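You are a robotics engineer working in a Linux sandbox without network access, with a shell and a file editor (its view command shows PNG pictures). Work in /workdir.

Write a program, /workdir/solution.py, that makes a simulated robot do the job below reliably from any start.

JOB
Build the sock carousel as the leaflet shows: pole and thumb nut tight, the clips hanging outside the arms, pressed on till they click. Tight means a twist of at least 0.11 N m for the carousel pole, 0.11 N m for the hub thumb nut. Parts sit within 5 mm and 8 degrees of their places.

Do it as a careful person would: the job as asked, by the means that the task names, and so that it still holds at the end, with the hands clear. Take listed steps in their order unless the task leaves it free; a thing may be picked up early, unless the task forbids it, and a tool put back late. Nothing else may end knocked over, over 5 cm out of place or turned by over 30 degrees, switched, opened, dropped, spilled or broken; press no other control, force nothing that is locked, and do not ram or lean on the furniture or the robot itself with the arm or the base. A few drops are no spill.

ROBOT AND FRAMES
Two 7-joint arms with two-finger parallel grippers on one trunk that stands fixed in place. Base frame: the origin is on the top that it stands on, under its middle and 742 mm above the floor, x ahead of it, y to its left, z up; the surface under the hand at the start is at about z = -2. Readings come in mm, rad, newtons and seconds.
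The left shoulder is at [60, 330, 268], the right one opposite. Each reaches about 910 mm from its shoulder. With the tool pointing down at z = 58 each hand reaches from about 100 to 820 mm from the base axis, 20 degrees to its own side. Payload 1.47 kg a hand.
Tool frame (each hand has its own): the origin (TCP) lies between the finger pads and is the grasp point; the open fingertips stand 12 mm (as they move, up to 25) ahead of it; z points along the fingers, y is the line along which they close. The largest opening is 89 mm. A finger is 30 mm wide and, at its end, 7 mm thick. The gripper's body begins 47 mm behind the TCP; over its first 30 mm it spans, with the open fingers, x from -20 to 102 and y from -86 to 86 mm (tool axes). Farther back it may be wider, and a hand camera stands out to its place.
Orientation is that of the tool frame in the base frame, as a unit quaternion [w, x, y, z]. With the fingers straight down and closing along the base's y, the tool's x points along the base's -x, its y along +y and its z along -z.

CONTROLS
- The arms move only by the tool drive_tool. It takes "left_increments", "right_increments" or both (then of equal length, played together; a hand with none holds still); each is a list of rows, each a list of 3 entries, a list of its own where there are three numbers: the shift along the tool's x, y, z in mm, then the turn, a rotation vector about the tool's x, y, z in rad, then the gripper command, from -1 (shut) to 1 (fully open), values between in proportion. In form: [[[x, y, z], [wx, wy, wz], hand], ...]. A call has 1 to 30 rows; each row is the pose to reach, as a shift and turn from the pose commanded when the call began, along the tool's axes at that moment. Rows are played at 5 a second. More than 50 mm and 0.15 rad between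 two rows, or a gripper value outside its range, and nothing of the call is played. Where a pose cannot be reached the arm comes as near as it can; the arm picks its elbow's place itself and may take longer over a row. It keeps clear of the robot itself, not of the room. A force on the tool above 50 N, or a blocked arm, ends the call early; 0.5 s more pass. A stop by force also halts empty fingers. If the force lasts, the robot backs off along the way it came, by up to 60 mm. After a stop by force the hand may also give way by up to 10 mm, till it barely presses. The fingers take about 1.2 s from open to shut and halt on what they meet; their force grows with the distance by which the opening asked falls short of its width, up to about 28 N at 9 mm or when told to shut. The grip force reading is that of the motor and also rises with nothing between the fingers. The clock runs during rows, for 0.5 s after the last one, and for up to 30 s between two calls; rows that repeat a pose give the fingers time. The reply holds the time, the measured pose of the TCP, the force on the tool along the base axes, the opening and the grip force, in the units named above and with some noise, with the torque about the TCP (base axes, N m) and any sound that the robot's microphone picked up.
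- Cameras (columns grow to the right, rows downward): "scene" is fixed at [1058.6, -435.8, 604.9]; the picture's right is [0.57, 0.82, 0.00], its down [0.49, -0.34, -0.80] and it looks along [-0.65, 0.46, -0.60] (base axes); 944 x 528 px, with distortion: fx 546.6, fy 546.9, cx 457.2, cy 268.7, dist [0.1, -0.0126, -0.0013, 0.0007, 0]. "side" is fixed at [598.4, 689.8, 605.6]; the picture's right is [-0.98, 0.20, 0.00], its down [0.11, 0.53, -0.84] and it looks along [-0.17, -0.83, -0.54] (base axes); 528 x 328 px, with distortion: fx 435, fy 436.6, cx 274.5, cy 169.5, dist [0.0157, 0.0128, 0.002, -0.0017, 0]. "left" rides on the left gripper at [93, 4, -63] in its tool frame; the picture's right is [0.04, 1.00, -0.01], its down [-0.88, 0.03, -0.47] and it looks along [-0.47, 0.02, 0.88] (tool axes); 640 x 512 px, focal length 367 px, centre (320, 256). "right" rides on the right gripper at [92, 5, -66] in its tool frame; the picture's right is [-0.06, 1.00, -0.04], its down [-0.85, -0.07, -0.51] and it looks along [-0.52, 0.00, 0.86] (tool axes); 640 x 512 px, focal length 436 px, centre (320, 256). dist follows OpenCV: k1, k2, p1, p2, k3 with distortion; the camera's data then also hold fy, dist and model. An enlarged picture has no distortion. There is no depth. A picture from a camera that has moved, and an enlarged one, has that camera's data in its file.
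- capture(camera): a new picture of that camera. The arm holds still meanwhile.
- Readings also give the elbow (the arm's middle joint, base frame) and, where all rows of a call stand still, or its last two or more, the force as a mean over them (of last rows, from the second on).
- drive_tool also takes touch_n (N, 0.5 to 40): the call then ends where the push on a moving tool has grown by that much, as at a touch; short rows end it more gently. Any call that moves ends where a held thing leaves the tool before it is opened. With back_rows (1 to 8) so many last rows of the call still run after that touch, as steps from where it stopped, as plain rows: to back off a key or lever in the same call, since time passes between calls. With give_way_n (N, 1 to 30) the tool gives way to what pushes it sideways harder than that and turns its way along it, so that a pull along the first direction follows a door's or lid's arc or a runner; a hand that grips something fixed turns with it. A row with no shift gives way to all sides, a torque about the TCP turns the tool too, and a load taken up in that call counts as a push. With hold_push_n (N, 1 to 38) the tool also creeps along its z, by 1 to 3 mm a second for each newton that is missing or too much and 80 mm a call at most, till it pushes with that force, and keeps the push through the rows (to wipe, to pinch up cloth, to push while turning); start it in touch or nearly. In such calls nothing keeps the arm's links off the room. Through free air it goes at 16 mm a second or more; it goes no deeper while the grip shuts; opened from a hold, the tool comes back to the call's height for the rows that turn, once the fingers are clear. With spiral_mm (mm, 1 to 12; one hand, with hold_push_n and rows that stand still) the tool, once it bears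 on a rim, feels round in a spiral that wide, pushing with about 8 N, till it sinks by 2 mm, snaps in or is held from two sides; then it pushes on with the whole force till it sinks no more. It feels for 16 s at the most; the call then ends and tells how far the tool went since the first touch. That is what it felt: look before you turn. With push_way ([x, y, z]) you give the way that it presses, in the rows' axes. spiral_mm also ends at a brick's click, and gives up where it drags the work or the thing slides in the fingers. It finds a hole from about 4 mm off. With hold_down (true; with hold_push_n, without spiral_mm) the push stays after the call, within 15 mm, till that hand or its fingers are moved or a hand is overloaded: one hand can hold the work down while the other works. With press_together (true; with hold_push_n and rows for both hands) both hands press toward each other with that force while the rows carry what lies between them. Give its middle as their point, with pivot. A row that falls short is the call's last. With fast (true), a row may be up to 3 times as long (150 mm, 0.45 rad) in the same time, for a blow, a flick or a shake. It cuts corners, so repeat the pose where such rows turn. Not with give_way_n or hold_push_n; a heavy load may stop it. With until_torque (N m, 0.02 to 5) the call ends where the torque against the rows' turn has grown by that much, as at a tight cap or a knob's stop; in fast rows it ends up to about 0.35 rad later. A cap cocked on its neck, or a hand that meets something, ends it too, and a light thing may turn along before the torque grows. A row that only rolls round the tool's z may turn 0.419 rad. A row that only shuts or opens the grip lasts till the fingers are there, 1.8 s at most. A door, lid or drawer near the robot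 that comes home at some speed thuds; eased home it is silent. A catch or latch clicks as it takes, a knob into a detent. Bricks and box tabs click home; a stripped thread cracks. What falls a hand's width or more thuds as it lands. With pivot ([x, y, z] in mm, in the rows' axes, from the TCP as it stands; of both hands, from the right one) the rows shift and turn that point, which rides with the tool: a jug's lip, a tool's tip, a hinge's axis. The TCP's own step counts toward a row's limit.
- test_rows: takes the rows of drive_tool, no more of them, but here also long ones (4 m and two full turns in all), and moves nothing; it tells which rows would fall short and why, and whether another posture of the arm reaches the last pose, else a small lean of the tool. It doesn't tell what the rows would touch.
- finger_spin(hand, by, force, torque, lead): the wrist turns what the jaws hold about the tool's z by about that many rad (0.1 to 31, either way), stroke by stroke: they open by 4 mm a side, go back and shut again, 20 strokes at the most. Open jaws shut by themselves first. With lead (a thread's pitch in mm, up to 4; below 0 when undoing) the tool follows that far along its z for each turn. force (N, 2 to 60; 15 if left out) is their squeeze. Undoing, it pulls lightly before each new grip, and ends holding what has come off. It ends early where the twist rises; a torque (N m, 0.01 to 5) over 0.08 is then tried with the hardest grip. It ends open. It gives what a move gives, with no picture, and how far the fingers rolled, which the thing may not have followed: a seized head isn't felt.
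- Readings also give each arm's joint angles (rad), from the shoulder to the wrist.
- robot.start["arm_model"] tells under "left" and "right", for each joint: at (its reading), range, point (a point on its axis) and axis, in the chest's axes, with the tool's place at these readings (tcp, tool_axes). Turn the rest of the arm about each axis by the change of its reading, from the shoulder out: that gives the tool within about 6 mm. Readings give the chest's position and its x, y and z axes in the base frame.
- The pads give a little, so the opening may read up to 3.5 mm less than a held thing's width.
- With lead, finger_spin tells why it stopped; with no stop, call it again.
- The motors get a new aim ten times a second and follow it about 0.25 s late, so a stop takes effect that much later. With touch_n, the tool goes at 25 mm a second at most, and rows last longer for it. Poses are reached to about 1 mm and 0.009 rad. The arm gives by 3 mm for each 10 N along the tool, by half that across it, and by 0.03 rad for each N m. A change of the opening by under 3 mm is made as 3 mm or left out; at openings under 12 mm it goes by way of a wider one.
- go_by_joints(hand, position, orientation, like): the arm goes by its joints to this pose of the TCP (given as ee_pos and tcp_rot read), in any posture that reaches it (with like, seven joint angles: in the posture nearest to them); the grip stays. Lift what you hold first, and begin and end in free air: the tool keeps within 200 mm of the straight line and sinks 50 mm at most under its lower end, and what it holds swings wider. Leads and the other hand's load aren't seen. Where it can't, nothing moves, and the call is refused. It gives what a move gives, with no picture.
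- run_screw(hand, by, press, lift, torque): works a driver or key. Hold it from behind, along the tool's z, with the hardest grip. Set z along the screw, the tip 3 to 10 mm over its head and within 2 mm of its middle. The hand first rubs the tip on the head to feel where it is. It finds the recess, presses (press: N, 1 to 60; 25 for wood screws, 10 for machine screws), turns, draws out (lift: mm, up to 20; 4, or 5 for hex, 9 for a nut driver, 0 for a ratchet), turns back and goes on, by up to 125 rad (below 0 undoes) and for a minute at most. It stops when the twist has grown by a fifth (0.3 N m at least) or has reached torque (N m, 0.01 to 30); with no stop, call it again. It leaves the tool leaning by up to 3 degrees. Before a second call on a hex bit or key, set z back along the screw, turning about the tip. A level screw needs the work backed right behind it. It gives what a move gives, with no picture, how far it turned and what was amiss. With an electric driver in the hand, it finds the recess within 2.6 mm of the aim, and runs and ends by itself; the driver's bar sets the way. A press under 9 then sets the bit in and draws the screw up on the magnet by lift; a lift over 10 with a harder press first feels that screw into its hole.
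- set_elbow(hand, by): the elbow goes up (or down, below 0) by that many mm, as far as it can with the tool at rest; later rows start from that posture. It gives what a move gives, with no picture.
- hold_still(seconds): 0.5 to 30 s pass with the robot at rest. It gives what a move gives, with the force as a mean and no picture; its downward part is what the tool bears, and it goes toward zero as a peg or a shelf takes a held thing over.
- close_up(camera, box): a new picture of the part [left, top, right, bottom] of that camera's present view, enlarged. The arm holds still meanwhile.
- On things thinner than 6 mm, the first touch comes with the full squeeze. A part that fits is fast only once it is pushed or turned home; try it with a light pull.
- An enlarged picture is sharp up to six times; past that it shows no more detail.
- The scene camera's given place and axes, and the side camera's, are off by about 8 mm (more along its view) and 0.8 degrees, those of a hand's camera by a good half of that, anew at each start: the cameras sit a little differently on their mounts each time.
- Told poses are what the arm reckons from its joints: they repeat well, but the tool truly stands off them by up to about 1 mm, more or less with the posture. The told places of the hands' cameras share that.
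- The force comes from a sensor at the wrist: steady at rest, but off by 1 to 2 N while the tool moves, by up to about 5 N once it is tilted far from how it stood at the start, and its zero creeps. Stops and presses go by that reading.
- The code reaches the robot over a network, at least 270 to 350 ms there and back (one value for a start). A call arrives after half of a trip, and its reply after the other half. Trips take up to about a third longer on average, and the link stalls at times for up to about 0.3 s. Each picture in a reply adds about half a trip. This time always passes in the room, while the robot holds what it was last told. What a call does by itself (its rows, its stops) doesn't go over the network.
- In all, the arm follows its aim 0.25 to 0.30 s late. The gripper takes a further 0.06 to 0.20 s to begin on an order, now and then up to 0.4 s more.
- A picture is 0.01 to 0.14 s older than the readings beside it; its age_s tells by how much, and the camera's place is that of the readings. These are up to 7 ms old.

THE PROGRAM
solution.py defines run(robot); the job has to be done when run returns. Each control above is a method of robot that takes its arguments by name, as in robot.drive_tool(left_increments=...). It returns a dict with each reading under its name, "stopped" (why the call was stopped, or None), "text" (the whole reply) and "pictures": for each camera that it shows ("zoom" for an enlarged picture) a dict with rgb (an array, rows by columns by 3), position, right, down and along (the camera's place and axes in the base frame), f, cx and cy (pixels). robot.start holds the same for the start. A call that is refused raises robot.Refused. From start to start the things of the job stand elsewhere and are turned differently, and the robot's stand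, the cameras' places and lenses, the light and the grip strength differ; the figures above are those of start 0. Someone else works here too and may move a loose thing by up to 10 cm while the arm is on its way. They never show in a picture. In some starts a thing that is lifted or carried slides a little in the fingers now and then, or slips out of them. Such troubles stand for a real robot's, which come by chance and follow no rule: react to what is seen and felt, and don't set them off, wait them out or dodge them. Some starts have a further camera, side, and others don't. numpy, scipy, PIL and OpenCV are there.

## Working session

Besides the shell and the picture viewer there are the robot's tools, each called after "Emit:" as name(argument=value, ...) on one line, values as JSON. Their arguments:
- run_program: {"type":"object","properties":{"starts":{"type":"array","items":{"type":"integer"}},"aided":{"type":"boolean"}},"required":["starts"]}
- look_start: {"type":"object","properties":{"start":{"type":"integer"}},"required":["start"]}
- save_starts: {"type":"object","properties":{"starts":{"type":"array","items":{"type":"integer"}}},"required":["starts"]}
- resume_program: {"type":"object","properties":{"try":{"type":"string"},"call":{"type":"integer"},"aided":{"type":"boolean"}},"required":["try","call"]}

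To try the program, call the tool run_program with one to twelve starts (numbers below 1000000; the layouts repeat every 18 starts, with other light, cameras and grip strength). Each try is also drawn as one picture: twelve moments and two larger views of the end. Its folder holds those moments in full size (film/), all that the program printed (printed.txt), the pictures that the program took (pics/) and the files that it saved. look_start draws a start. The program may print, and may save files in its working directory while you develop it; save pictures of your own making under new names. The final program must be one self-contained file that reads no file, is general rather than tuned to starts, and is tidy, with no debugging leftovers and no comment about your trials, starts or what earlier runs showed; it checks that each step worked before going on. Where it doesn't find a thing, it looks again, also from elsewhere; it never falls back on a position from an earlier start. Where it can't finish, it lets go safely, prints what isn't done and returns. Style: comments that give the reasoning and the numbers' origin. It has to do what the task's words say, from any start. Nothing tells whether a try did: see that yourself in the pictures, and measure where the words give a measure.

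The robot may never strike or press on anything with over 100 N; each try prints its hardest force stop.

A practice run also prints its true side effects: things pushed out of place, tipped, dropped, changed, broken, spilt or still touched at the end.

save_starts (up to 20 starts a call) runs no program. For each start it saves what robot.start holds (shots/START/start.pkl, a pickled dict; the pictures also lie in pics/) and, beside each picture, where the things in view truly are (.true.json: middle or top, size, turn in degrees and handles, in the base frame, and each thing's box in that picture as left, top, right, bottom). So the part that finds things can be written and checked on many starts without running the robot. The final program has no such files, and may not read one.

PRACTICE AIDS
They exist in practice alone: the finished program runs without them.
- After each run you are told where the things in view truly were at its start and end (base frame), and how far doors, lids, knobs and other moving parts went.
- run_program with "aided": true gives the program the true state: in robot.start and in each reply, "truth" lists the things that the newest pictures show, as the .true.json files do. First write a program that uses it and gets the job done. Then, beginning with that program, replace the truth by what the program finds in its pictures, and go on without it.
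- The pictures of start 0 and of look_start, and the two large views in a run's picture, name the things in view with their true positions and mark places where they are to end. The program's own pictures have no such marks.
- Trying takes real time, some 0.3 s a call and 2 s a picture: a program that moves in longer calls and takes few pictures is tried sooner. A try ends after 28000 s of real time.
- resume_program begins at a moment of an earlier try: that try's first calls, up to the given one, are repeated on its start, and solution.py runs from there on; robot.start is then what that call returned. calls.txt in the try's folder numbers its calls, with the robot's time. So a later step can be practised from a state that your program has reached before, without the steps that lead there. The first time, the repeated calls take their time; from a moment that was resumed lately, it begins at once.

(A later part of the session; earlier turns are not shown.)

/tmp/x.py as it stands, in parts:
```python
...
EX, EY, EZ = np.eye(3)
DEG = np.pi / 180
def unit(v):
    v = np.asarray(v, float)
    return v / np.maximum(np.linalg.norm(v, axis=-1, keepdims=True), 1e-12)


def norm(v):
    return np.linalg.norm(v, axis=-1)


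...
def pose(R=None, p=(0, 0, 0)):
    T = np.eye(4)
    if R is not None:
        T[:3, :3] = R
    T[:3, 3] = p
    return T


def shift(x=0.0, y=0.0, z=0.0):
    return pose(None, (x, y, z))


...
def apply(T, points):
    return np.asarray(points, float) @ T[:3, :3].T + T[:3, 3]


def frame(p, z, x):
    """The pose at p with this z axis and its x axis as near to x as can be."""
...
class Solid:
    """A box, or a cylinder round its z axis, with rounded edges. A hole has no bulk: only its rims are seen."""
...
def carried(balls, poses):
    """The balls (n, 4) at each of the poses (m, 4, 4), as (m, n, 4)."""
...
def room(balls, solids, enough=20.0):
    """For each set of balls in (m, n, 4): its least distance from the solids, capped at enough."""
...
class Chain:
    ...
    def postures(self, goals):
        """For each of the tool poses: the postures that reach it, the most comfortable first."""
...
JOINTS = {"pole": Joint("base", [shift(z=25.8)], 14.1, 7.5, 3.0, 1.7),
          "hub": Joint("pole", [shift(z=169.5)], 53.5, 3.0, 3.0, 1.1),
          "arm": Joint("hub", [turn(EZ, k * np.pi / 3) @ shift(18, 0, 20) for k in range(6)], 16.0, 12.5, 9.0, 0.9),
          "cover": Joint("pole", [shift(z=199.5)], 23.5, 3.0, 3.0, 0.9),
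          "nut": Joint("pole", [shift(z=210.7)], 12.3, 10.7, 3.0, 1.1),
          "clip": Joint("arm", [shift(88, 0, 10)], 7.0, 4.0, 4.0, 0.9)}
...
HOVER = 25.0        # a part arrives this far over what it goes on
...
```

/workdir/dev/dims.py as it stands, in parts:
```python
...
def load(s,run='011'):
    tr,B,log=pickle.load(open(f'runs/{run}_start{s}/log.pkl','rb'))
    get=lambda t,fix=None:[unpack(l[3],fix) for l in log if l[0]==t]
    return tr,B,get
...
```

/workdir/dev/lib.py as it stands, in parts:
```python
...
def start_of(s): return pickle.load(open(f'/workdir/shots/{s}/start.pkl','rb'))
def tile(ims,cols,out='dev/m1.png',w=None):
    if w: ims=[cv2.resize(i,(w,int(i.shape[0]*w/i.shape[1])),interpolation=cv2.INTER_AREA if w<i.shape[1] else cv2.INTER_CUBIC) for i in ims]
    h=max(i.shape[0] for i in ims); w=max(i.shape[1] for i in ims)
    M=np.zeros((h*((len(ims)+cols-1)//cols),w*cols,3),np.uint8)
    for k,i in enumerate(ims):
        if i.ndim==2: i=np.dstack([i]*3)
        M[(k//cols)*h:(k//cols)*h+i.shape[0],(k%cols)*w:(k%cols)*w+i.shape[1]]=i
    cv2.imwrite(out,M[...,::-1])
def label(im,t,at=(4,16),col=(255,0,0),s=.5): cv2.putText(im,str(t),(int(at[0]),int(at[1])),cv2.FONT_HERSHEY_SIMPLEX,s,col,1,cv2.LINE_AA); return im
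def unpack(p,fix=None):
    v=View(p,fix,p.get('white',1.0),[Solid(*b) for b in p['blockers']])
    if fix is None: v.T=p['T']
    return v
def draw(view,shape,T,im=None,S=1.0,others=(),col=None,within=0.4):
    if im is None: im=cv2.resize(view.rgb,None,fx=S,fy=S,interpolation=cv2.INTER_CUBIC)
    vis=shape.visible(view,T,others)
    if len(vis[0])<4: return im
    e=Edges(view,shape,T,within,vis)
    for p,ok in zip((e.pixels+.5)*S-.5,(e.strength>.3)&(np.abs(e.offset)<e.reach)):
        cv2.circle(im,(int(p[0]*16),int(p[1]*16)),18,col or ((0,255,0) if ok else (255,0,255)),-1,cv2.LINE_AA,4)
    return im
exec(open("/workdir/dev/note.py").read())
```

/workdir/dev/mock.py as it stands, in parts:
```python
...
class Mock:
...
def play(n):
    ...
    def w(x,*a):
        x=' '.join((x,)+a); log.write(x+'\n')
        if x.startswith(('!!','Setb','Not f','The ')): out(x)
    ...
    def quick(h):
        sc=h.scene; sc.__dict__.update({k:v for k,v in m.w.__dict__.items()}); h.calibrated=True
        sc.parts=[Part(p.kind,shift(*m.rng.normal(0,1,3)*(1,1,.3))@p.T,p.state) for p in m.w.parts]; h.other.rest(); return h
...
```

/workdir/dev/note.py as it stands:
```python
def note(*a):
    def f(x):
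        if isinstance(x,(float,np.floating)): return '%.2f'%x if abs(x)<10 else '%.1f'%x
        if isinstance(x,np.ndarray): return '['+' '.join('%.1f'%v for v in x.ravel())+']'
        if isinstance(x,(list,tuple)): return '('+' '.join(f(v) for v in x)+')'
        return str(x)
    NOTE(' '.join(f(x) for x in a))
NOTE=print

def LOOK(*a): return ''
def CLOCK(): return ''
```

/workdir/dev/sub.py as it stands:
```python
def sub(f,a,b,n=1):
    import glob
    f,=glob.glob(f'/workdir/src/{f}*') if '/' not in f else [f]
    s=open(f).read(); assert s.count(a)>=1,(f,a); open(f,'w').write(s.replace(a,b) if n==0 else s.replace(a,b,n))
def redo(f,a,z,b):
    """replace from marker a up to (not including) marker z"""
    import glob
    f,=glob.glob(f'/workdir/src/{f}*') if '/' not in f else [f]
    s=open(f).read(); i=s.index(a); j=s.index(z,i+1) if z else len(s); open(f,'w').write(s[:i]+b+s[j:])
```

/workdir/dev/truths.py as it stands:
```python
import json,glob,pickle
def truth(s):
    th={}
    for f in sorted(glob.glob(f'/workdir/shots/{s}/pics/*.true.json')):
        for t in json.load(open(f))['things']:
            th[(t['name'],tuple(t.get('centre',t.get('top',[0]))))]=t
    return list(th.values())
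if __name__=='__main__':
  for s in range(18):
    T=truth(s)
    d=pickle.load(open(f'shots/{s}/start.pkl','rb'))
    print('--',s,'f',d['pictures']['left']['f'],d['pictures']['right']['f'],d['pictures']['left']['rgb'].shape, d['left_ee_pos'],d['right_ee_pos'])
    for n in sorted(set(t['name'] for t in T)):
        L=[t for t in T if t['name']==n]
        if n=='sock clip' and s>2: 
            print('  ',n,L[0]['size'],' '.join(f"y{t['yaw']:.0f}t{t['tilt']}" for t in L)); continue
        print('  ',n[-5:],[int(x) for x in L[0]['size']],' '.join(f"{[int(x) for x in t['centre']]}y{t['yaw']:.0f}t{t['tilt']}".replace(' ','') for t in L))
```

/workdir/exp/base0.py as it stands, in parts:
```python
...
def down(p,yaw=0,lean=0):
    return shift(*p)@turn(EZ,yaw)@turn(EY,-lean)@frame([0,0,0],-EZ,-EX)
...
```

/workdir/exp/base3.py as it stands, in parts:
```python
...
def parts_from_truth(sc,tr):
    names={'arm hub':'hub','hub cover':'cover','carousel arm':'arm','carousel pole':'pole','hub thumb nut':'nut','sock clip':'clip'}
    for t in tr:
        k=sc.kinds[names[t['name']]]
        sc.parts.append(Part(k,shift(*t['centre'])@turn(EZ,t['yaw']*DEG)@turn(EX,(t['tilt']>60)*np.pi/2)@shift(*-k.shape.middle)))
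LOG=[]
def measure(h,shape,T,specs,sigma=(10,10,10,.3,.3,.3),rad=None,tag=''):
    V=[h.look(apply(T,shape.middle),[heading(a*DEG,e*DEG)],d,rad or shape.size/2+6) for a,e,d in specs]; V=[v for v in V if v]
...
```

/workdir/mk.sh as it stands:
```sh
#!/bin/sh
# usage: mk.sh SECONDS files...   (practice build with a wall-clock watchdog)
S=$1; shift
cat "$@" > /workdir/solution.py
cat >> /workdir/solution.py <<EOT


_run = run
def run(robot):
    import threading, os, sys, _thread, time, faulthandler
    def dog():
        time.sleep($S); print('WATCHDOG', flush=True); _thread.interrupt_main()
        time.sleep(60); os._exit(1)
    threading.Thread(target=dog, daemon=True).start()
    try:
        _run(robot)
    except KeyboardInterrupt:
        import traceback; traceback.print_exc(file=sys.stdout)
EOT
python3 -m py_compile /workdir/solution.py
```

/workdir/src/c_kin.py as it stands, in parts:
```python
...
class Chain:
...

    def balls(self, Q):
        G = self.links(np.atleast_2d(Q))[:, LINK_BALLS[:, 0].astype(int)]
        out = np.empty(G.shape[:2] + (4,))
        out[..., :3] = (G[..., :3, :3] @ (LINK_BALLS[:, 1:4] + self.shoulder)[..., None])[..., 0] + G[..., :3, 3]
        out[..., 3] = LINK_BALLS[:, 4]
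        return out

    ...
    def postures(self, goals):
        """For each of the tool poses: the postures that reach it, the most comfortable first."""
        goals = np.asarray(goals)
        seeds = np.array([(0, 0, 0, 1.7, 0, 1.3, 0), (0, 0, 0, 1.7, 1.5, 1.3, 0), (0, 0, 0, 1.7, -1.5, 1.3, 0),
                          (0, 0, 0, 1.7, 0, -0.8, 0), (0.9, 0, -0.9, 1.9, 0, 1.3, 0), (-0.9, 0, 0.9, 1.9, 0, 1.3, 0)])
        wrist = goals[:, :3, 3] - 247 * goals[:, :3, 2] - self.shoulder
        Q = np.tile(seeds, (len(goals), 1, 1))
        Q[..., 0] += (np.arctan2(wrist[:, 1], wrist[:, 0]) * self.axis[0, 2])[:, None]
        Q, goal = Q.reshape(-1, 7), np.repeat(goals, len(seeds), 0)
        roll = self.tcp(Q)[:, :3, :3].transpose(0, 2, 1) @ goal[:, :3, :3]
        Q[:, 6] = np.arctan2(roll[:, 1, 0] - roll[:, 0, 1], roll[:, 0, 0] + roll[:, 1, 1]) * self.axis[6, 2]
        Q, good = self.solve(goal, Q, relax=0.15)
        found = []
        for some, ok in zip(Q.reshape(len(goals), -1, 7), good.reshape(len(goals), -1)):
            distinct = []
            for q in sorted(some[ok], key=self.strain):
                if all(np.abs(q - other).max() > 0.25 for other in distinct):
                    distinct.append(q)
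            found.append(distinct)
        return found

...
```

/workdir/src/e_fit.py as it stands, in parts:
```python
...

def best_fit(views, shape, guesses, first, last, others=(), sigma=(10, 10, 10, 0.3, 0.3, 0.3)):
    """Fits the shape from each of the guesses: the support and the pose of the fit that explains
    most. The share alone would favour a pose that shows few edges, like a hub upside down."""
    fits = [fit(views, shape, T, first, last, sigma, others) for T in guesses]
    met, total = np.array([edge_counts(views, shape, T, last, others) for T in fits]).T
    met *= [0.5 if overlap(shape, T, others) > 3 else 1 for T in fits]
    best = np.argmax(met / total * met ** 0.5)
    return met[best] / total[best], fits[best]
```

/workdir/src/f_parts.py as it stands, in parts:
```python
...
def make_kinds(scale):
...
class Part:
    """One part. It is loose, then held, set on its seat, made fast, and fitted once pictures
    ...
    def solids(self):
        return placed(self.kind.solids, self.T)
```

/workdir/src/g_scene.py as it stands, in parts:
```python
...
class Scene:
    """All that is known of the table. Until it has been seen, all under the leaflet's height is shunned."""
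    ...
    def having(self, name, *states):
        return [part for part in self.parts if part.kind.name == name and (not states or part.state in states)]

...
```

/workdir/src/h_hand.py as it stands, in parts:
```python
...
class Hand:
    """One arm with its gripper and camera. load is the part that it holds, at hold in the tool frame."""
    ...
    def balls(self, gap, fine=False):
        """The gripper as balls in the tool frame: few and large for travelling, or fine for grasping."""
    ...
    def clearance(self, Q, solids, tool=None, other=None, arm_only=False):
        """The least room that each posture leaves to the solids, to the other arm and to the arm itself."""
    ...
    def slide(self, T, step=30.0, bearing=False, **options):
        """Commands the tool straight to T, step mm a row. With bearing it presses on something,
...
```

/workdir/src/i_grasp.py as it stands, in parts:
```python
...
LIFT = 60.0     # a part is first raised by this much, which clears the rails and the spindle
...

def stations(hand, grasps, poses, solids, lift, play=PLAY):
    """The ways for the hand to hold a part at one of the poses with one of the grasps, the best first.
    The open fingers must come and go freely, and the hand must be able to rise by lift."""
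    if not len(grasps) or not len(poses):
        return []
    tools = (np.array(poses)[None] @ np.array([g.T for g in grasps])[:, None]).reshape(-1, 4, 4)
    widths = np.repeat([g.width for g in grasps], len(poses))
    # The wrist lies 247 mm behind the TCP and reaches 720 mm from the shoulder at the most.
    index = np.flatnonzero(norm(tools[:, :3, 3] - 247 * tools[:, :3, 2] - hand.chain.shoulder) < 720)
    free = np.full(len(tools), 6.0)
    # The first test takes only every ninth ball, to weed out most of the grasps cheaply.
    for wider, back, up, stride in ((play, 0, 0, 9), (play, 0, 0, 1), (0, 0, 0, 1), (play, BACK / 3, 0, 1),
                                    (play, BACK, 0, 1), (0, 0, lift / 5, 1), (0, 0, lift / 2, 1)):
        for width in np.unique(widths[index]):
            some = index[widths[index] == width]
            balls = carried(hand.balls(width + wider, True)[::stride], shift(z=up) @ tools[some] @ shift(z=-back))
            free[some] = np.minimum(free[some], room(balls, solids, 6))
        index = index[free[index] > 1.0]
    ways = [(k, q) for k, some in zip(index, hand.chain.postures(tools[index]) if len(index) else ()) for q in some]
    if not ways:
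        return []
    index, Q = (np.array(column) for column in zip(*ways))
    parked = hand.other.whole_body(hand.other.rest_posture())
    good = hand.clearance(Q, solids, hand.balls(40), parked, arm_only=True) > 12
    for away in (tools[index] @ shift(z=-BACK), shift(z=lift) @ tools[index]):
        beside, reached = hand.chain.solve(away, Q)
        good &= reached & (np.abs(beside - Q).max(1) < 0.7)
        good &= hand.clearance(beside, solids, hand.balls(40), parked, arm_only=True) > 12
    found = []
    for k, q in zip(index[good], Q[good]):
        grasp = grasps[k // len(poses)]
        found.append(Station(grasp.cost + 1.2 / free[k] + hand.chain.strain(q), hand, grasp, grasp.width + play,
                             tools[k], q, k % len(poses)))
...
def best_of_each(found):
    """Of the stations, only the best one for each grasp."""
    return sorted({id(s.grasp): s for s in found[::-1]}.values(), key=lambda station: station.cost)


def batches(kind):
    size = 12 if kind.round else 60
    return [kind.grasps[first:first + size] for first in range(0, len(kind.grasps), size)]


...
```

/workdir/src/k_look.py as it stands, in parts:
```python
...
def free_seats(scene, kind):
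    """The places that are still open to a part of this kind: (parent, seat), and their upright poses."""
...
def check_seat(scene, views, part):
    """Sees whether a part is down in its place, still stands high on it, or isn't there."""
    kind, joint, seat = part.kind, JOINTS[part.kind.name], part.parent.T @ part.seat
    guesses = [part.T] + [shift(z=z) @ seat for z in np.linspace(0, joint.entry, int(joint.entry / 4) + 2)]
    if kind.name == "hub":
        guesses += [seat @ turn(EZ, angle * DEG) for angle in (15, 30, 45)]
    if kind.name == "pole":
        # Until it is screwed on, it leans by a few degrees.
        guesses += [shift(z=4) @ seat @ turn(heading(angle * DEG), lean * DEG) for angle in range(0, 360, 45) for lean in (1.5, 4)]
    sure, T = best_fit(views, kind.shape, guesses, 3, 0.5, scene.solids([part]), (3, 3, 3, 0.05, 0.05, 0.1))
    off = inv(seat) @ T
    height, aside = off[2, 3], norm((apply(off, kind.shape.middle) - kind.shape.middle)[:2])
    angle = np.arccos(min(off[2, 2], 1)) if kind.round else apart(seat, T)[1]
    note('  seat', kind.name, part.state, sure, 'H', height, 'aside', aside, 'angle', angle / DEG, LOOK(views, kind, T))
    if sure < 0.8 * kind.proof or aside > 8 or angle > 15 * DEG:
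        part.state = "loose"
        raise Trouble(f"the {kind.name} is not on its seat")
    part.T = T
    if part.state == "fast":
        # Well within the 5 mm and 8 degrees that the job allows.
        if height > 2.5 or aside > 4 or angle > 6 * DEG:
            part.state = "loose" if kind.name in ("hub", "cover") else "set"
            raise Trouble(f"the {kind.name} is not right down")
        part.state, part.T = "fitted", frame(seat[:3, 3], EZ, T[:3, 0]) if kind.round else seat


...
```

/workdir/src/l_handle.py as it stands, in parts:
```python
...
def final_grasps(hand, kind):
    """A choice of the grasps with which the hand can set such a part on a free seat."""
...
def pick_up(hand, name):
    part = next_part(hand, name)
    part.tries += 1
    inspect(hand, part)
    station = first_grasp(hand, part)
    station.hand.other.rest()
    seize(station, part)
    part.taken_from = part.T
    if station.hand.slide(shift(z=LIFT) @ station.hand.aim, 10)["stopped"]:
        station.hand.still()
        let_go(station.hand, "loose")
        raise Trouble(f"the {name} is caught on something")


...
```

```bash
cd /workdir && ./py - <<'EOF'
from sub import *
redo('/workdir/dev/note.py','def LOOK',None,'''DEV=dict(n=0,dir=None)
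def LOOK(views,kind,T):
    import pickle
    if DEV['dir'] is None: return ''
    DEV['n']+=1
    P=[dict(jpg=cv2.imencode('.jpg',v.rgb,[cv2.IMWRITE_JPEG_QUALITY,97,cv2.IMWRITE_JPEG_SAMPLING_FACTOR,cv2.IMWRITE_JPEG_SAMPLING_FACTOR_444])[1],position=v.told[:3,3],along=v.told[:3,2],right=v.told[:3,0],f=v.f,cx=v.centre[0],cy=v.centre[1],white=v.white,T=v.T,blockers=[(s.T,s.half,s.round) for s in v.blockers]) for v in views]
    pickle.dump((P,kind.name,T,STATE(DEV['hand'])),open(DEV['dir']+'look%d.pkl'%DEV['n'],'wb'))
    return '#%d'%DEV['n']
def STATE(h):
    sc=h.scene; ix=lambda p: None if p is None or p not in sc.parts else sc.parts.index(p)
    return dict(sc={k:getattr(sc,k) for k in ('scale','table','board','leaflet')},furniture=[(s.T,s.half,s.round) for s in sc.furniture],main=h.name,
        parts=[(p.kind.name,p.T,p.state,ix(p.parent),p.seat,p.taken_from) for p in sc.parts],
        hands={x.name:dict({k:getattr(x,k) for k in ('T','q','gap','grip','fix','white','hold','calibrated','mount','aim')},load=ix(x.load)) for x in (h,h.other)})
def RESTORE(st,sc,hands=()):
    sc.__dict__.update(st['sc']); sc.kinds=make_kinds(sc.scale); sc.furniture=[Solid(*x) for x in st['furniture']]
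    sc.parts=[Part(sc.kinds[p[0]],p[1],p[2]) for p in st['parts']]
    for p,x in zip(sc.parts,st['parts']): p.parent,p.seat,p.taken_from=None if x[3] is None else sc.parts[x[3]],x[4],x[5]
    for h in hands:
        h.__dict__.update(st['hands'][h.name]); h.load=None if h.load is None else sc.parts[h.load]
    return sc
def CLOCK(): return ''
''')
sub('/workdir/dev/mock.py',"sc=h.scene; sc.__dict__","DEV.update(hand=h,dir=f'/tmp/mock{n}/',n=0); os.makedirs(DEV['dir'],exist_ok=True); sc=h.scene; sc.__dict__")
EOF
cat > dev/look.py <<'EOF'
from lib import *
def rundir(d): return f'/tmp/mock{d[1:]}/' if d[0]=='m' else sorted(glob.glob(f'/workdir/runs/*{d}' if '_' in d else f'/workdir/runs/*_start{d}'))[-1]+'/'
def look(d,n,hands=False):
    P,name,T,st=pickle.load(open(rundir(d)+f'look{n}.pkl','rb'))
    V=[unpack(dict(p,rgb=cv2.imdecode(p['jpg'],1))) for p in P]; sc=Scene.__new__(Scene); H=[]
    if hands:
        class R: start=start_of(int(rundir(d)[:-1].split('start')[-1].split('mock')[-1])%18)
        H=[Hand(R,k,sc) for k in ('right','left')]; H[0].other,H[1].other=H[::-1]
    RESTORE(st,sc,H); k=sc.kinds[name]; part=min(sc.having(name),key=lambda p:norm(p.middle-apply(T,k.shape.middle))-1e4*(p.state=='held'))
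    return (V,part,T,sc,*H)
if __name__=='__main__':
    ims=[]; a=[x for x in sys.argv[1:] if x[0]!='-']
    for x in a:
        d,n=x.split(':'); V,p,T,sc=look(d,n)
        ims+=[label(v.rgb.copy() if '-raw' in sys.argv else draw(v,p.kind.shape,T,others=sc.solids([p])),x) for v in V]
    tile(ims,min(3,len(ims)),w=None if len(ims)<3 else 480)
EOF
timeout 40 ./py dev/mock.py 38 > /dev/null; grep seat dev/mock38.txt | head -2; ./py dev/look.py m38:5
```

```text
  seat pole set 0.57 H 11.7 aside 0.04 angle 0.02 #5
  seat pole fast 0.59 H 8.92 aside 0.03 angle 0.03 #6
```

View /workdir/dev/m1.png

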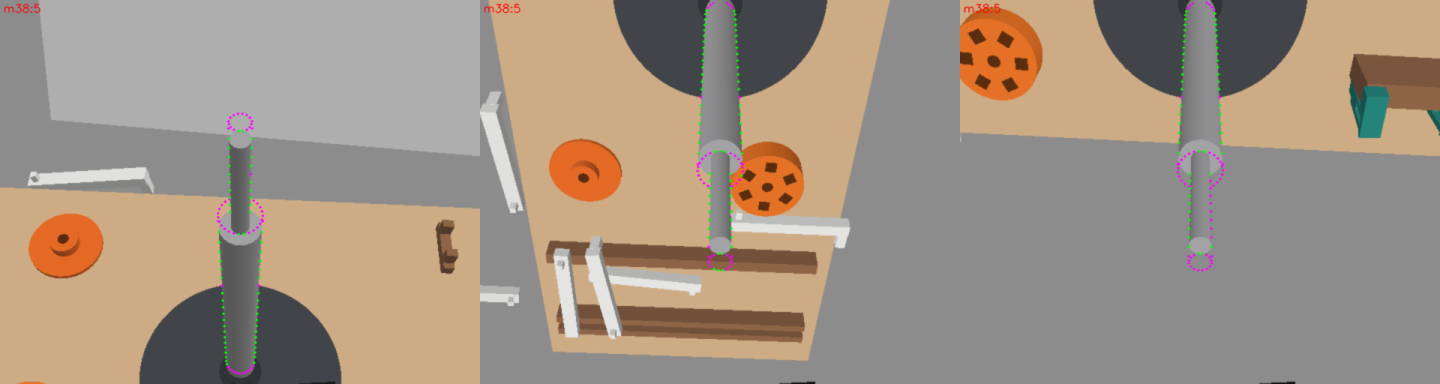

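```bash
cd /workdir && ./py - <<'EOF'
from sub import *
sub('e_fit','others=(), sigma=(10, 10, 10, 0.3, 0.3, 0.3)):\n    """Fits the shape from','others=(), sigma=(10, 10, 10, 0.3, 0.3, 0.3), mated=False):\n    """Fits the shape from')
sub('e_fit','like a hub upside down."""','like a hub upside down.\n    Unless it is mated with them, a pose that reaches into the others counts half."""')
sub('e_fit','0.5 if overlap','0.5 if not mated and overlap')
sub('k_look','(3, 3, 3, 0.05, 0.05, 0.1))','(3, 3, 3, 0.05, 0.05, 0.1), True)')
EOF
timeout 570 ./py dev/mock.py 38 39 | cut -c1-900; grep -v "^    " dev/mock38.txt | cut -c1-150 | sed -n 13,50p
```

```text
38 Setback: there is no way to take the clip. | Setback: there is no way to take the clip. | Setback: there is no way to take the clip. | Setback: there is no way to take the clip. | Setback: there is no way to take the clip. | Setback: there is no way to take the clip. | Setback: there is no way to take the clip. | Setback: there is no way to take the clip. | Setback: there is no way to take the clip. | Not finished: there is no way to take the clip. Not fitted: 1 x clip | sim 1598 s, cpu 126 s, 213 pics, 790 calls, H ['clip']
39 Setback: there is no way to take the arm. | Setback: there is no way to take the arm. | Setback: there is no way to take the arm. | Setback: there is no way to take the arm. | Setback: there is no way to take the arm. | Setback: there is no way to take the arm. | Setback: there is no way to take the arm. | Setback: there is no way to take the arm. | Setback: there is no way to take the arm. | Not finished: there is no way to take the arm. Not fitted: 1 x arm, 1 x cover, 1 x nut, 6 x clip | sim 874 s, cpu 89 s, 127 pics, 428 calls, H ['cover', 'nut', 'arm', 'clip', 'clip', 'clip', 'clip', 'clip', 'clip']
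  seat pole set 0.90 H 3.42 aside 0.02 angle 0.00 #5
  spin None None [0.1 -0.1 -3.1] -0.97
  spin twist None [-0.0 -0.4 -3.4] -0.97
  seat pole fast 0.94 H -0.11 aside 0.04 angle 0.02 #6
  refit [0.0 0.0 -0.1] [0.0 0.0 0.0] 0.91 551
== done pole 157 s
inspect hub 3 0.92 moved 1.10 0.00 [406.2 -392.2 18.8] up 1.00 #7
seize hub right cost 1.16 grasp [-0.0 0.0 25.7] [0.0 0.0 -1.0] [-1.0 0.0 -0.0] w 54.2 tool z [0.0 -0.0 -1.0]
  still there 0.92 193 [-0.0 -0.0 0.0]
  shut [-0.4 -0.4 -0.2] gap 53.3 [0.0 0.0 0.0]
  hold hub 0.95 [0.3 -0.0 0.2] 0.09 slid 0.95 [0.3 -0.0 0.2] 0.07 #8
put hub 0.20 tool z [0.0 -0.0 -1.0] q [-0.1 0.0 -0.0 2.0 -0.0 1.1 -0.1]
  hold hub 0.95 [0.0 -0.0 -0.0] 0.02 slid 0.95 [0.1 -0.0 -0.0] 0.03 #9
  hold hub 0.95 [0.0 0.0 -0.0] 0.00 slid 0.95 [0.0 0.0 -0.0] 0.01 #10
  refit [-0.0 -0.0 -0.0] [0.0 0.0 0.0] 0.84 197
  try (0 0) H -0.14 of 51.8 [0.0 0.0 0.1] at [-0.3 0.1]
  on hub H -0.14 [0.0 0.0 0.1] 
  refit [0.0 -0.0 0.0] [0.0 0.0 0.0] 0.90 504
  seat hub fast 0.92 H -0.11 aside 0.02 angle 0.09 #11
  refit [-0.0 0.0 -0.1] [0.0 -0.1 -0.0] 0.94 1108
== done hub 232 s
inspect arm 3 0.89 moved 1.42 0.00 [356.8 -412.6 15.1] up 0.05 #12
seize arm right cost 2.40 grasp [24.4 24.5 4.8] [0.3 -1.0 0.0] [1.0 0.3 -0.0] w 9.68 tool z [0.1 0.3 -1.0]
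  still there 0.86 65 [-0.0 -0.0 -0.0]
  shut [0.2 0.1 -0.2] gap 8.55 [0.0 0.0 0.0]
  hold arm 0.81 [-0.1 -0.0 -0.2] 0.37 slid 0.81 [-0.1 -0.0 -0.6] 1.37 #13
put arm 0.34 tool z [-0.3 1.0 0.0] q [-0.6 0.7 0.0 1.5 0.9 2.2 2.2]
  hold arm 0.56 [0.0 0.0 -0.1] 0.30 slid 0.61 [-0.1 -0.0 -0.1] 1.43 #14
  hold arm 0.62 [0.0 -0.0 -0.1] 0.35 slid 0.65 [-0.2 -0.0 0.3] 0.77 #15
  refit [-0.2 -0.0 0.0] [0.0 0.0 0.3] 0.59 59
  try (0 0) H 15.5 of 15.5 [0.0 0.0 9.5] at [0.1 -0.1]
  try (1 0) H 6.56 of 15.5 [0.0 0.0 9.3] at [1.1 0.1]
  on arm H 6.56 [0.0 0.0 9.3] 
  pressed arm H -0.00 [0.0 0.0 39.5] 
  refit [-0.1 -0.2 -0.0] [0.0 0.1 -0.2] 0.92 954
  seat arm fast 0.87 H 0.01 aside 0.23 angle 0.37 #16
  refit [0.0 0.0 -0.0] [0.0 -0.0 -0.0] 0.93 1050
== done arm 330 s
```

```bash
cd /workdir; grep "inspect\|seize" dev/mock38.txt | tail -22 | cut -c1-170 | awk 'NR<=14'; grep "inspect" dev/mock39.txt | tail -1; ./py dev/look.py m38:$(grep inspect dev/mock38.txt | tail -1 | sed 's/.*#//') m39:$(grep inspect dev/mock39.txt | tail -1 | sed 's/.*#//')
```

```text
seize cover right cost 1.71 grasp [-0.0 0.0 28.7] [0.0 0.0 -1.0] [1.0 0.0 0.0] w 21.3 tool z [0.0 -0.0 -1.0]
inspect nut 3 0.96 moved 1.80 1.71 [717.6 -331.2 16.3] up 1.00 #48
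seize nut right cost 1.60 grasp [-9.0 0.0 30.7] [0.0 0.0 -1.0] [1.0 0.0 0.0] w 29.1 tool z [-0.0 0.0 -1.0]
inspect clip 3 0.79 moved 0.96 0.00 [845.3 -420.6 38.9] up 1.00 #54
inspect clip 3 0.79 moved 0.13 0.00 [845.2 -420.6 39.0] up 1.00 #55
inspect clip 3 0.87 moved 0.98 0.00 [808.0 -418.6 38.5] up 1.00 #56
seize clip right cost 1.70 grasp [7.7 2.8 30.7] [0.0 0.3 -1.0] [-0.0 1.0 0.3] w 29.1 tool z [0.3 -0.0 -1.0]
inspect clip 3 0.82 moved 2.04 0.00 [770.9 -416.6 38.4] up 1.00 #61
seize clip right cost 1.44 grasp [7.7 -9.0 29.1] [0.0 0.0 -1.0] [-0.0 1.0 0.0] w 29.1 tool z [0.0 0.0 -1.0]
inspect clip 3 0.76 moved 1.21 0.00 [731.3 -423.3 38.1] up 0.99 #66
seize clip right cost 1.12 grasp [7.7 -0.0 29.1] [0.0 0.0 -1.0] [-0.0 1.0 0.0] w 29.1 tool z [-0.0 0.1 -1.0]
inspect clip 3 0.77 moved 0.31 0.00 [696.3 -412.4 38.3] up 1.00 #71
seize clip right cost 1.24 grasp [3.9 0.0 29.4] [0.0 0.0 -1.0] [1.0 0.0 0.0] w 13.6 tool z [-0.0 0.0 -1.0]
inspect clip 3 0.78 moved 1.93 0.00 [645.0 -410.5 39.1] up 1.00 #76
inspect arm 3 0.82 moved 0.01 0.00 [150.7 -277.0 -0.9] up -0.30 #45
```

View /workdir/dev/m1.png

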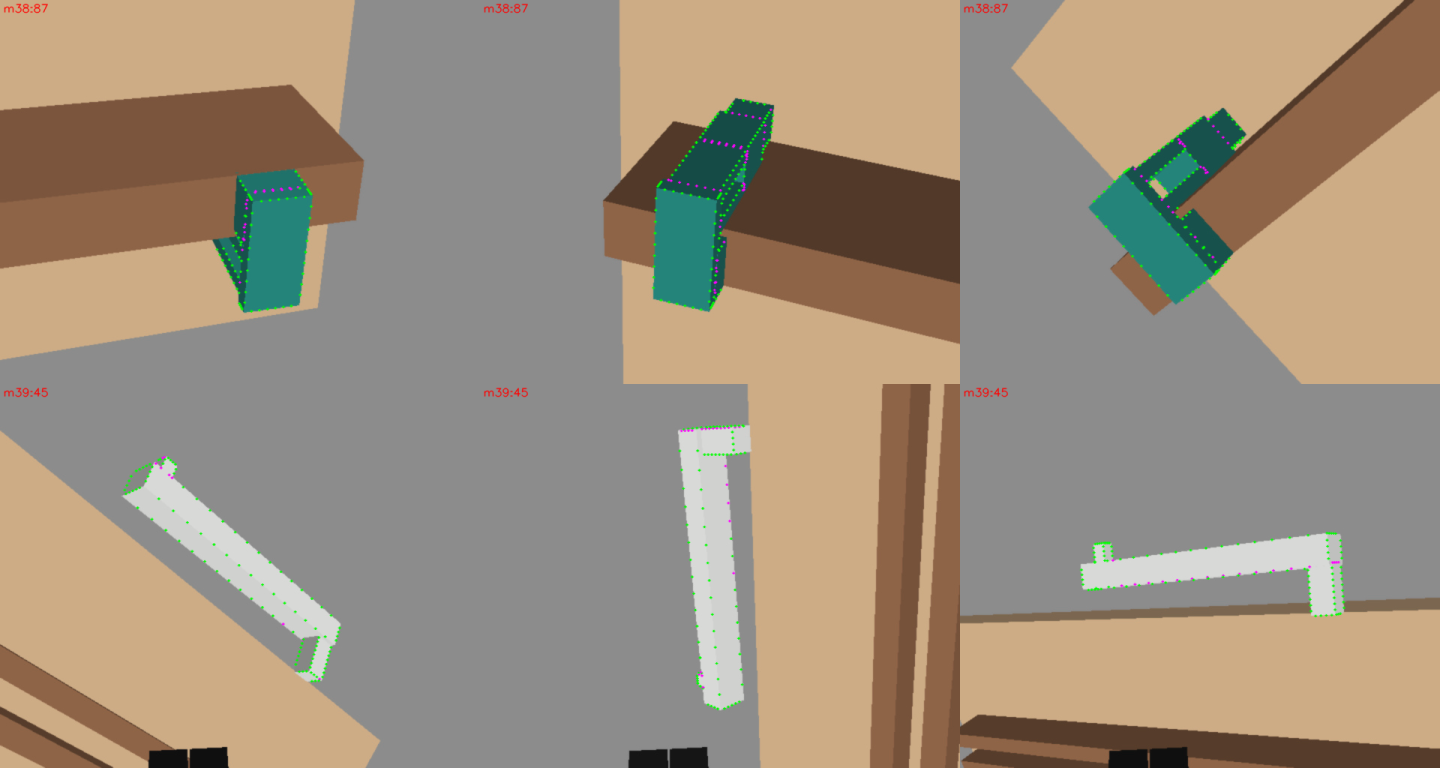

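```bash
cd /workdir && cat > dev/t4.py <<'EOF'
from look import *
for d,n in (('m38',87),('m39',45)):
    V,p,T,sc,R,L=look(d,n,True); k=p.kind; S=sc.solids([p]); G=free_seats(sc,k)[1]; lift=JOINTS[k.name].entry+HOVER
    print(k.name,len(k.grasps),len(G),G[0][:3,3],G[0][:3,0])
    for h in (R,L):
        t=time.time(); P=best_of_each([s for b in batches(k) for s in stations(h,b,[p.T],S,LIFT)]); print(h.name,'picks',len(P),'%.1f'%(time.time()-t))
        for s in P[:5]: print('  %.2f'%s.cost,s.grasp.T[:3,3],s.grasp.T[:3,2],s.grasp.T[:3,0],'%.0f'%s.grasp.width,s.q)
    F=final_grasps(R,k); print('finals',len(F))
    for g in F[:4]: print('  %.2f'%g.cost,g.T[:3,3],g.T[:3,2],g.T[:3,0],g.width)
EOF
./py dev/t4.py
```

```text
clip 2554 1 [ 435.22 -357.81  228.13] [-1. -0.  0.]
right picks 0 0.0
left picks 0 0.0
finals 89
  1.02 [ 3.87  0.   29.35] [ 0.  0. -1.] [-1.  0. -0.] 13.55873041880269
  1.07 [ 7.75 -0.   29.12] [ 0.  0. -1.] [-0.  1.  0.] 29.054422326005763
  1.07 [ 7.75 -0.   29.12] [ 0.  0. -1.] [-0. -1. -0.] 29.054422326005763
  1.10 [ 3.87  0.   27.85] [ 0.  0. -1.] [-1.  0. -0.] 13.55873041880269
arm 4800 1 [ 533.86 -315.25  213.95] [ 0.61 -0.79  0.  ]
right picks 0 0.2
left picks 0 0.1
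finals 74
  1.52 [15.95  0.   27.96] [ 0.  0. -1.] [-1.  0. -0.] 11.863824410012958
  1.52 [15.95  0.   27.96] [ 0.  0. -1.] [1. 0. 0.] 11.863824410012958
  1.57 [15.95  0.   26.46] [ 0.  0. -1.] [-1.  0. -0.] 11.863824410012958
  1.57 [15.95  0.   26.46] [ 0.  0. -1.] [1. 0. 0.] 11.863824410012958
```

```bash
cd /workdir && cat > dev/t4.py <<'EOF'
from look import *
for d,n in (('m38',87),('m39',45)):
    V,p,T,sc,R,L=look(d,n,True); k=p.kind; S=sc.solids([p]); print(p.middle,R.chain.shoulder)
    tools=np.array([p.T@g.T for g in k.grasps]); a=norm(tools[:,:3,3]-247*tools[:,:3,2]-R.chain.shoulder)<720
    fr=np.array([room(carried(R.balls(g.width+9,True),[t]),S,6)[0] for g,t in zip(k.grasps,tools)]); b=a&(fr>1)
    P=R.chain.postures(tools[b]) if b.any() else []; print(a.sum(),b.sum(),sum(map(bool,P)),np.sort(fr[a])[-5:])
    for i,q in list(zip(np.flatnonzero(b),P))[:8]: print(' ',tools[i][:3,2],tools[i][:3,0],'%.1f'%fr[i],q[:1],q and R.clearance(q[0],S,R.balls(40),arm_only=True))
    i=[i for i in np.flatnonzero(a) if tools[i][2,2]<-.8][:3]
    for j in i: print(tools[j][:3,2],tools[j][:3,0],[(x.half,'%.1f'%c) for x in S for c in room(carried(R.balls(k.grasps[j].width+9,True),[tools[j]]),[x],6) if c<1])
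EOF
./py dev/t4.py
```

```text
[ 845.34 -420.64   38.81] [  59.77 -330.01  267.9 ]
330 75 75 [4.58 4.58 4.6  4.89 4.89]
  [ 0.3   0.   -0.95] [-0.95  0.06 -0.3 ] 4.4 [array([ 0.01,  1.22, -0.38,  0.7 ,  0.46,  0.97,  2.92])] [26.73]
  [ 0.3   0.   -0.95] [ 0.95 -0.06  0.3 ] 4.4 [array([-0.13,  1.19,  0.  ,  0.72,  0.05,  0.93, -0.09])] [20.12]
  [ 0.3   0.   -0.95] [-0.95  0.06 -0.3 ] 4.5 [array([ 0.02,  1.2 , -0.38,  0.72,  0.47,  0.97,  2.92])] [29.11]
  [ 0.3   0.   -0.95] [ 0.95 -0.06  0.3 ] 4.5 [array([-0.13,  1.17,  0.  ,  0.74,  0.05,  0.93, -0.09])] [22.53]
  [ 0.3   0.   -0.95] [-0.95  0.06 -0.3 ] 4.5 [array([ 0.01,  1.24, -0.37,  0.67,  0.46,  0.98,  2.93])] [22.89]
  [ 0.3   0.   -0.95] [ 0.95 -0.06  0.3 ] 4.5 [array([-0.13,  1.21,  0.01,  0.69,  0.04,  0.94, -0.09])] [16.74]
  [ 0.3   0.   -0.95] [-0.95  0.06 -0.3 ] 4.5 [array([ 0.02,  1.19, -0.38,  0.74,  0.47,  0.97,  2.92])] [30.65]
  [ 0.3   0.   -0.95] [ 0.95 -0.06  0.3 ] 4.5 [array([-0.13,  1.16,  0.  ,  0.75,  0.05,  0.93, -0.09])] [24.11]
[ 0.3   0.   -0.95] [-0.95  0.06 -0.3 ] []
[ 0.3   0.   -0.95] [ 0.95 -0.06  0.3 ] []
[ 0.3   0.   -0.95] [-0.95  0.06 -0.3 ] []
[ 150.66 -276.96   -0.94] [  60.07 -329.99  267.9 ]
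4800 0 0 [-1.39 -1.35 -1.35 -1.29 -1.29]
[ 0.31 -0.23 -0.92] [ 0.01 -0.97  0.24] [(array([2000., 2000.,  100.]), '-7.2'), (array([355.91, 128.52,   4.94]), '0.7')]
[ 0.31 -0.23 -0.92] [-0.01  0.97 -0.24] [(array([2000., 2000.,  100.]), '-7.2'), (array([355.91, 128.52,   4.94]), '0.7')]
[ 0.31 -0.23 -0.92] [ 0.01 -0.97  0.24] [(array([2000., 2000.,  100.]), '-4.9')]
```

```bash
cd /workdir && ./py - <<'EOF'
from sub import *
sub('i_grasp','''def stations(''','''def raised(hand, tools, lift):
    """The tool poses raised by lift; at the end of the arm's reach, also drawn in so as to need no more of it."""
    wrists, tools = hand.chain.to_wrist(tools), np.array(tools)
    excess = np.maximum(norm(wrists + lift * EZ) - np.maximum(norm(wrists), 700), 0)
    tools[..., :3, 3] += lift * EZ - excess[..., None] * unit(wrists)
    return tools


def stations(''')
sub('i_grasp','''    # The wrist lies 247 mm behind the TCP and reaches 720 mm from the shoulder at the most.
    index = np.flatnonzero(norm(tools[:, :3, 3] - 247 * tools[:, :3, 2] - hand.chain.shoulder) < 720)
''','''    # The wrist reaches 725 mm from the shoulder at the most.
    index = np.flatnonzero(norm(hand.chain.to_wrist(tools)) < 725)
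''')
sub('i_grasp','shift(z=lift) @ tools[index]):','raised(hand, tools[index], lift)):')
sub('c_kin','''    def balls(self, Q):''','''    def to_wrist(self, tools):
        """From the shoulder to the wrist, which lies 247 mm behind the TCP."""
        return tools[..., :3, 3] - 247 * tools[..., :3, 2] - self.shoulder

    def balls(self, Q):''')
sub('c_kin','wrist = goals[:, :3, 3] - 247 * goals[:, :3, 2] - self.shoulder','wrist = self.to_wrist(goals)')
sub('l_handle','station.hand.slide(shift(z=LIFT) @ station.hand.aim, 10)','station.hand.slide(raised(station.hand, station.hand.aim, LIFT), 10)')
sub('/workdir/dev/mock.py',"        s.H={k:","""        for t in tr:
            p=min(w.having(NAMES[t['name']]),key=lambda p:norm(p.middle-t['centre'])); R=p.T
            if t['tilt'] in (0,90): R=frame((0,0,0),EZ if t['tilt']==0 else p.T[:3,2]*(1,1,0),p.T[:3,0])
            p.T=pose(R[:3,:3],t['centre'])@shift(*-p.kind.shape.middle)
        s.H={k:""")
EOF
(timeout 1500 ./py dev/mock.py > dev/mockall.txt 2>&1 &) ; cat > exp/real.py <<'EOF'
import time
_build=build; _survey=survey; _add=add_part
DEV['dir']=''
def survey(hand):
    DEV['hand']=hand; DEV['t0']=time.time(); DEV['hand']=_survey(hand); return DEV['hand']
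_call=Hand.call
def call(self,control,**k):
    r=_call(self,control,**k); DEV['t']=r['t']
    if r['stopped'] and control!='finger_spin': print('  STOP',control,r['stopped'],self.T[:3,3].round(),self.force)
    if r.get('heard'): print('  HEARD',r['heard'])
    return r
Hand.call=call
def CLOCK(): return 't %d real %d'%(DEV['t'],time.time()-DEV['t0'])
_LOOK=LOOK; _init=Hand.__init__
class Spy:
    def __init__(s,r): s.r=r; DEV['calls']=0
    def __getattr__(s,n):
        f=getattr(s.r,n)
        if n in('start','Refused'): return f
        def g(**k):
            DEV['calls']+=1; r=f(**k)
            if n in('capture','close_up'): DEV['truth']=r.get('truth')
            return r
        return g
NAMES={'arm hub':'hub','hub cover':'cover','carousel arm':'arm','carousel pole':'pole','hub thumb nut':'nut','sock clip':'clip'}
def LOOK(views,kind,T):
    m=apply(T,kind.shape.middle); tr=[t for t in DEV.get('truth') or [] if NAMES.get(t['name'])==kind.name]; x=''
    if tr: t=min(tr,key=lambda t:norm(m-t['centre'])); x=' E%s %d/%d'%(np.round(m-t['centre'],1),np.arccos(np.clip(T[2,2],-1,1))/DEG+.5,t['tilt'])
    return _LOOK(views,kind,T)+' c%d'%DEV['calls']+x
_run0=run
def run(robot): _run0(Spy(robot))
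EOF
./mk.sh 3600 src/*_*.py dev/note.py exp/real.py; sleep 240; grep -h "Setb\|!!\|built" dev/mock3[6-9].txt | sort | uniq -c
```

```text
      1 !!BUMP drive -5.53 [354.1 -324.9 96.5]
      1 !!BUMP go -5.53 [354.1 -324.9 96.5]
      9 Setback: there is no way to take the arm.
      5 Setback: there is no way to take the clip.
      2 The carousel is built.
```

```bash
cd /workdir && grep -c "Setb" dev/mock3[6-9].txt; grep -B3 -A2 BUMP dev/mock3[6-9].txt | cut -c1-190; grep -B1 Setb dev/mock3[6-9].txt | grep inspect | cut -c1-110
```

```text
dev/mock36.txt:0
dev/mock37.txt:0
dev/mock38.txt:6
dev/mock39.txt:9
dev/mock37.txt-seize cover right cost 2.05 grasp [-2.7 0.0 31.6] [-0.3 0.0 -1.0] [1.0 0.0 -0.3] w 20.9 tool z [-0.2 0.2 -1.0]
dev/mock37.txt-  still there 0.89 144 [0.2 -0.2 0.0]
dev/mock37.txt-  shut [-0.1 -0.0 -0.0] gap 20.1 [0.0 0.0 0.0]
dev/mock37.txt:!!BUMP drive -5.53 [354.1 -324.9 96.5]
dev/mock37.txt-  hold cover 0.85 [0.1 -0.0 0.0] 0.40 slid 0.85 [0.2 -0.0 -0.0] 0.39 #43
dev/mock37.txt-put cover 0.26 tool z [-0.2 -0.1 -1.0] q [0.2 0.1 -0.0 1.9 -0.1 1.5 -0.2]
dev/mock37.txt:!!BUMP go -5.53 [354.1 -324.9 96.5]
dev/mock37.txt-  hold cover 0.85 [0.0 -0.0 -0.1] 0.05 slid 0.86 [0.1 -0.0 -0.1] 0.03 #44
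dev/mock37.txt-  hold cover 0.85 [0.0 -0.0 -0.0] 0.05 slid 0.85 [0.0 -0.0 -0.0] 0.04 #45
dev/mock38.txt-inspect clip 3 0.79 moved 0.95 0.00 [844.0 -420.0 39.1] up 1.00 #54
dev/mock38.txt-inspect clip 3 0.79 moved 0.14 0.00 [843.9 -420.0 39.3] up 1.00 #55
dev/mock38.txt-inspect clip 3 0.80 moved 2.05 0.00 [645.1 -411.2 39.4] up 1.00 #76
dev/mock38.txt-inspect clip 3 0.80 moved 0.03 0.00 [645.1 -411.2 39.4] up 1.00 #77
dev/mock38.txt-inspect clip 3 0.80 moved 0.09 0.00 [844.0 -420.0 39.2] up 1.00 #78
dev/mock38.txt-inspect clip 3 0.80 moved 0.01 0.00 [844.0 -420.0 39.2] up 1.00 #79
dev/mock39.txt-inspect arm 3 0.83 moved 0.47 0.01 [150.0 -277.0 -0.8] up -0.30 #17
dev/mock39.txt-inspect arm 3 0.85 moved 0.11 0.00 [150.0 -276.9 -0.8] up -0.30 #18
dev/mock39.txt-inspect arm 3 0.83 moved 0.10 0.00 [150.0 -277.0 -0.8] up -0.30 #39
dev/mock39.txt-inspect arm 3 0.82 moved 0.01 0.00 [150.0 -277.0 -0.8] up -0.30 #40
dev/mock39.txt-inspect arm 3 0.82 moved 0.02 0.00 [150.0 -277.0 -0.8] up -0.30 #41
dev/mock39.txt-inspect arm 3 0.82 moved 0.01 0.00 [150.0 -277.0 -0.8] up -0.30 #42
dev/mock39.txt-inspect arm 3 0.82 moved 0.01 0.00 [150.0 -277.0 -0.8] up -0.30 #43
dev/mock39.txt-inspect arm 3 0.82 moved 0.01 0.00 [150.0 -277.0 -0.8] up -0.30 #44
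dev/mock39.txt-inspect arm 3 0.82 moved 0.01 0.00 [150.0 -277.0 -0.8] up -0.30 #45
```

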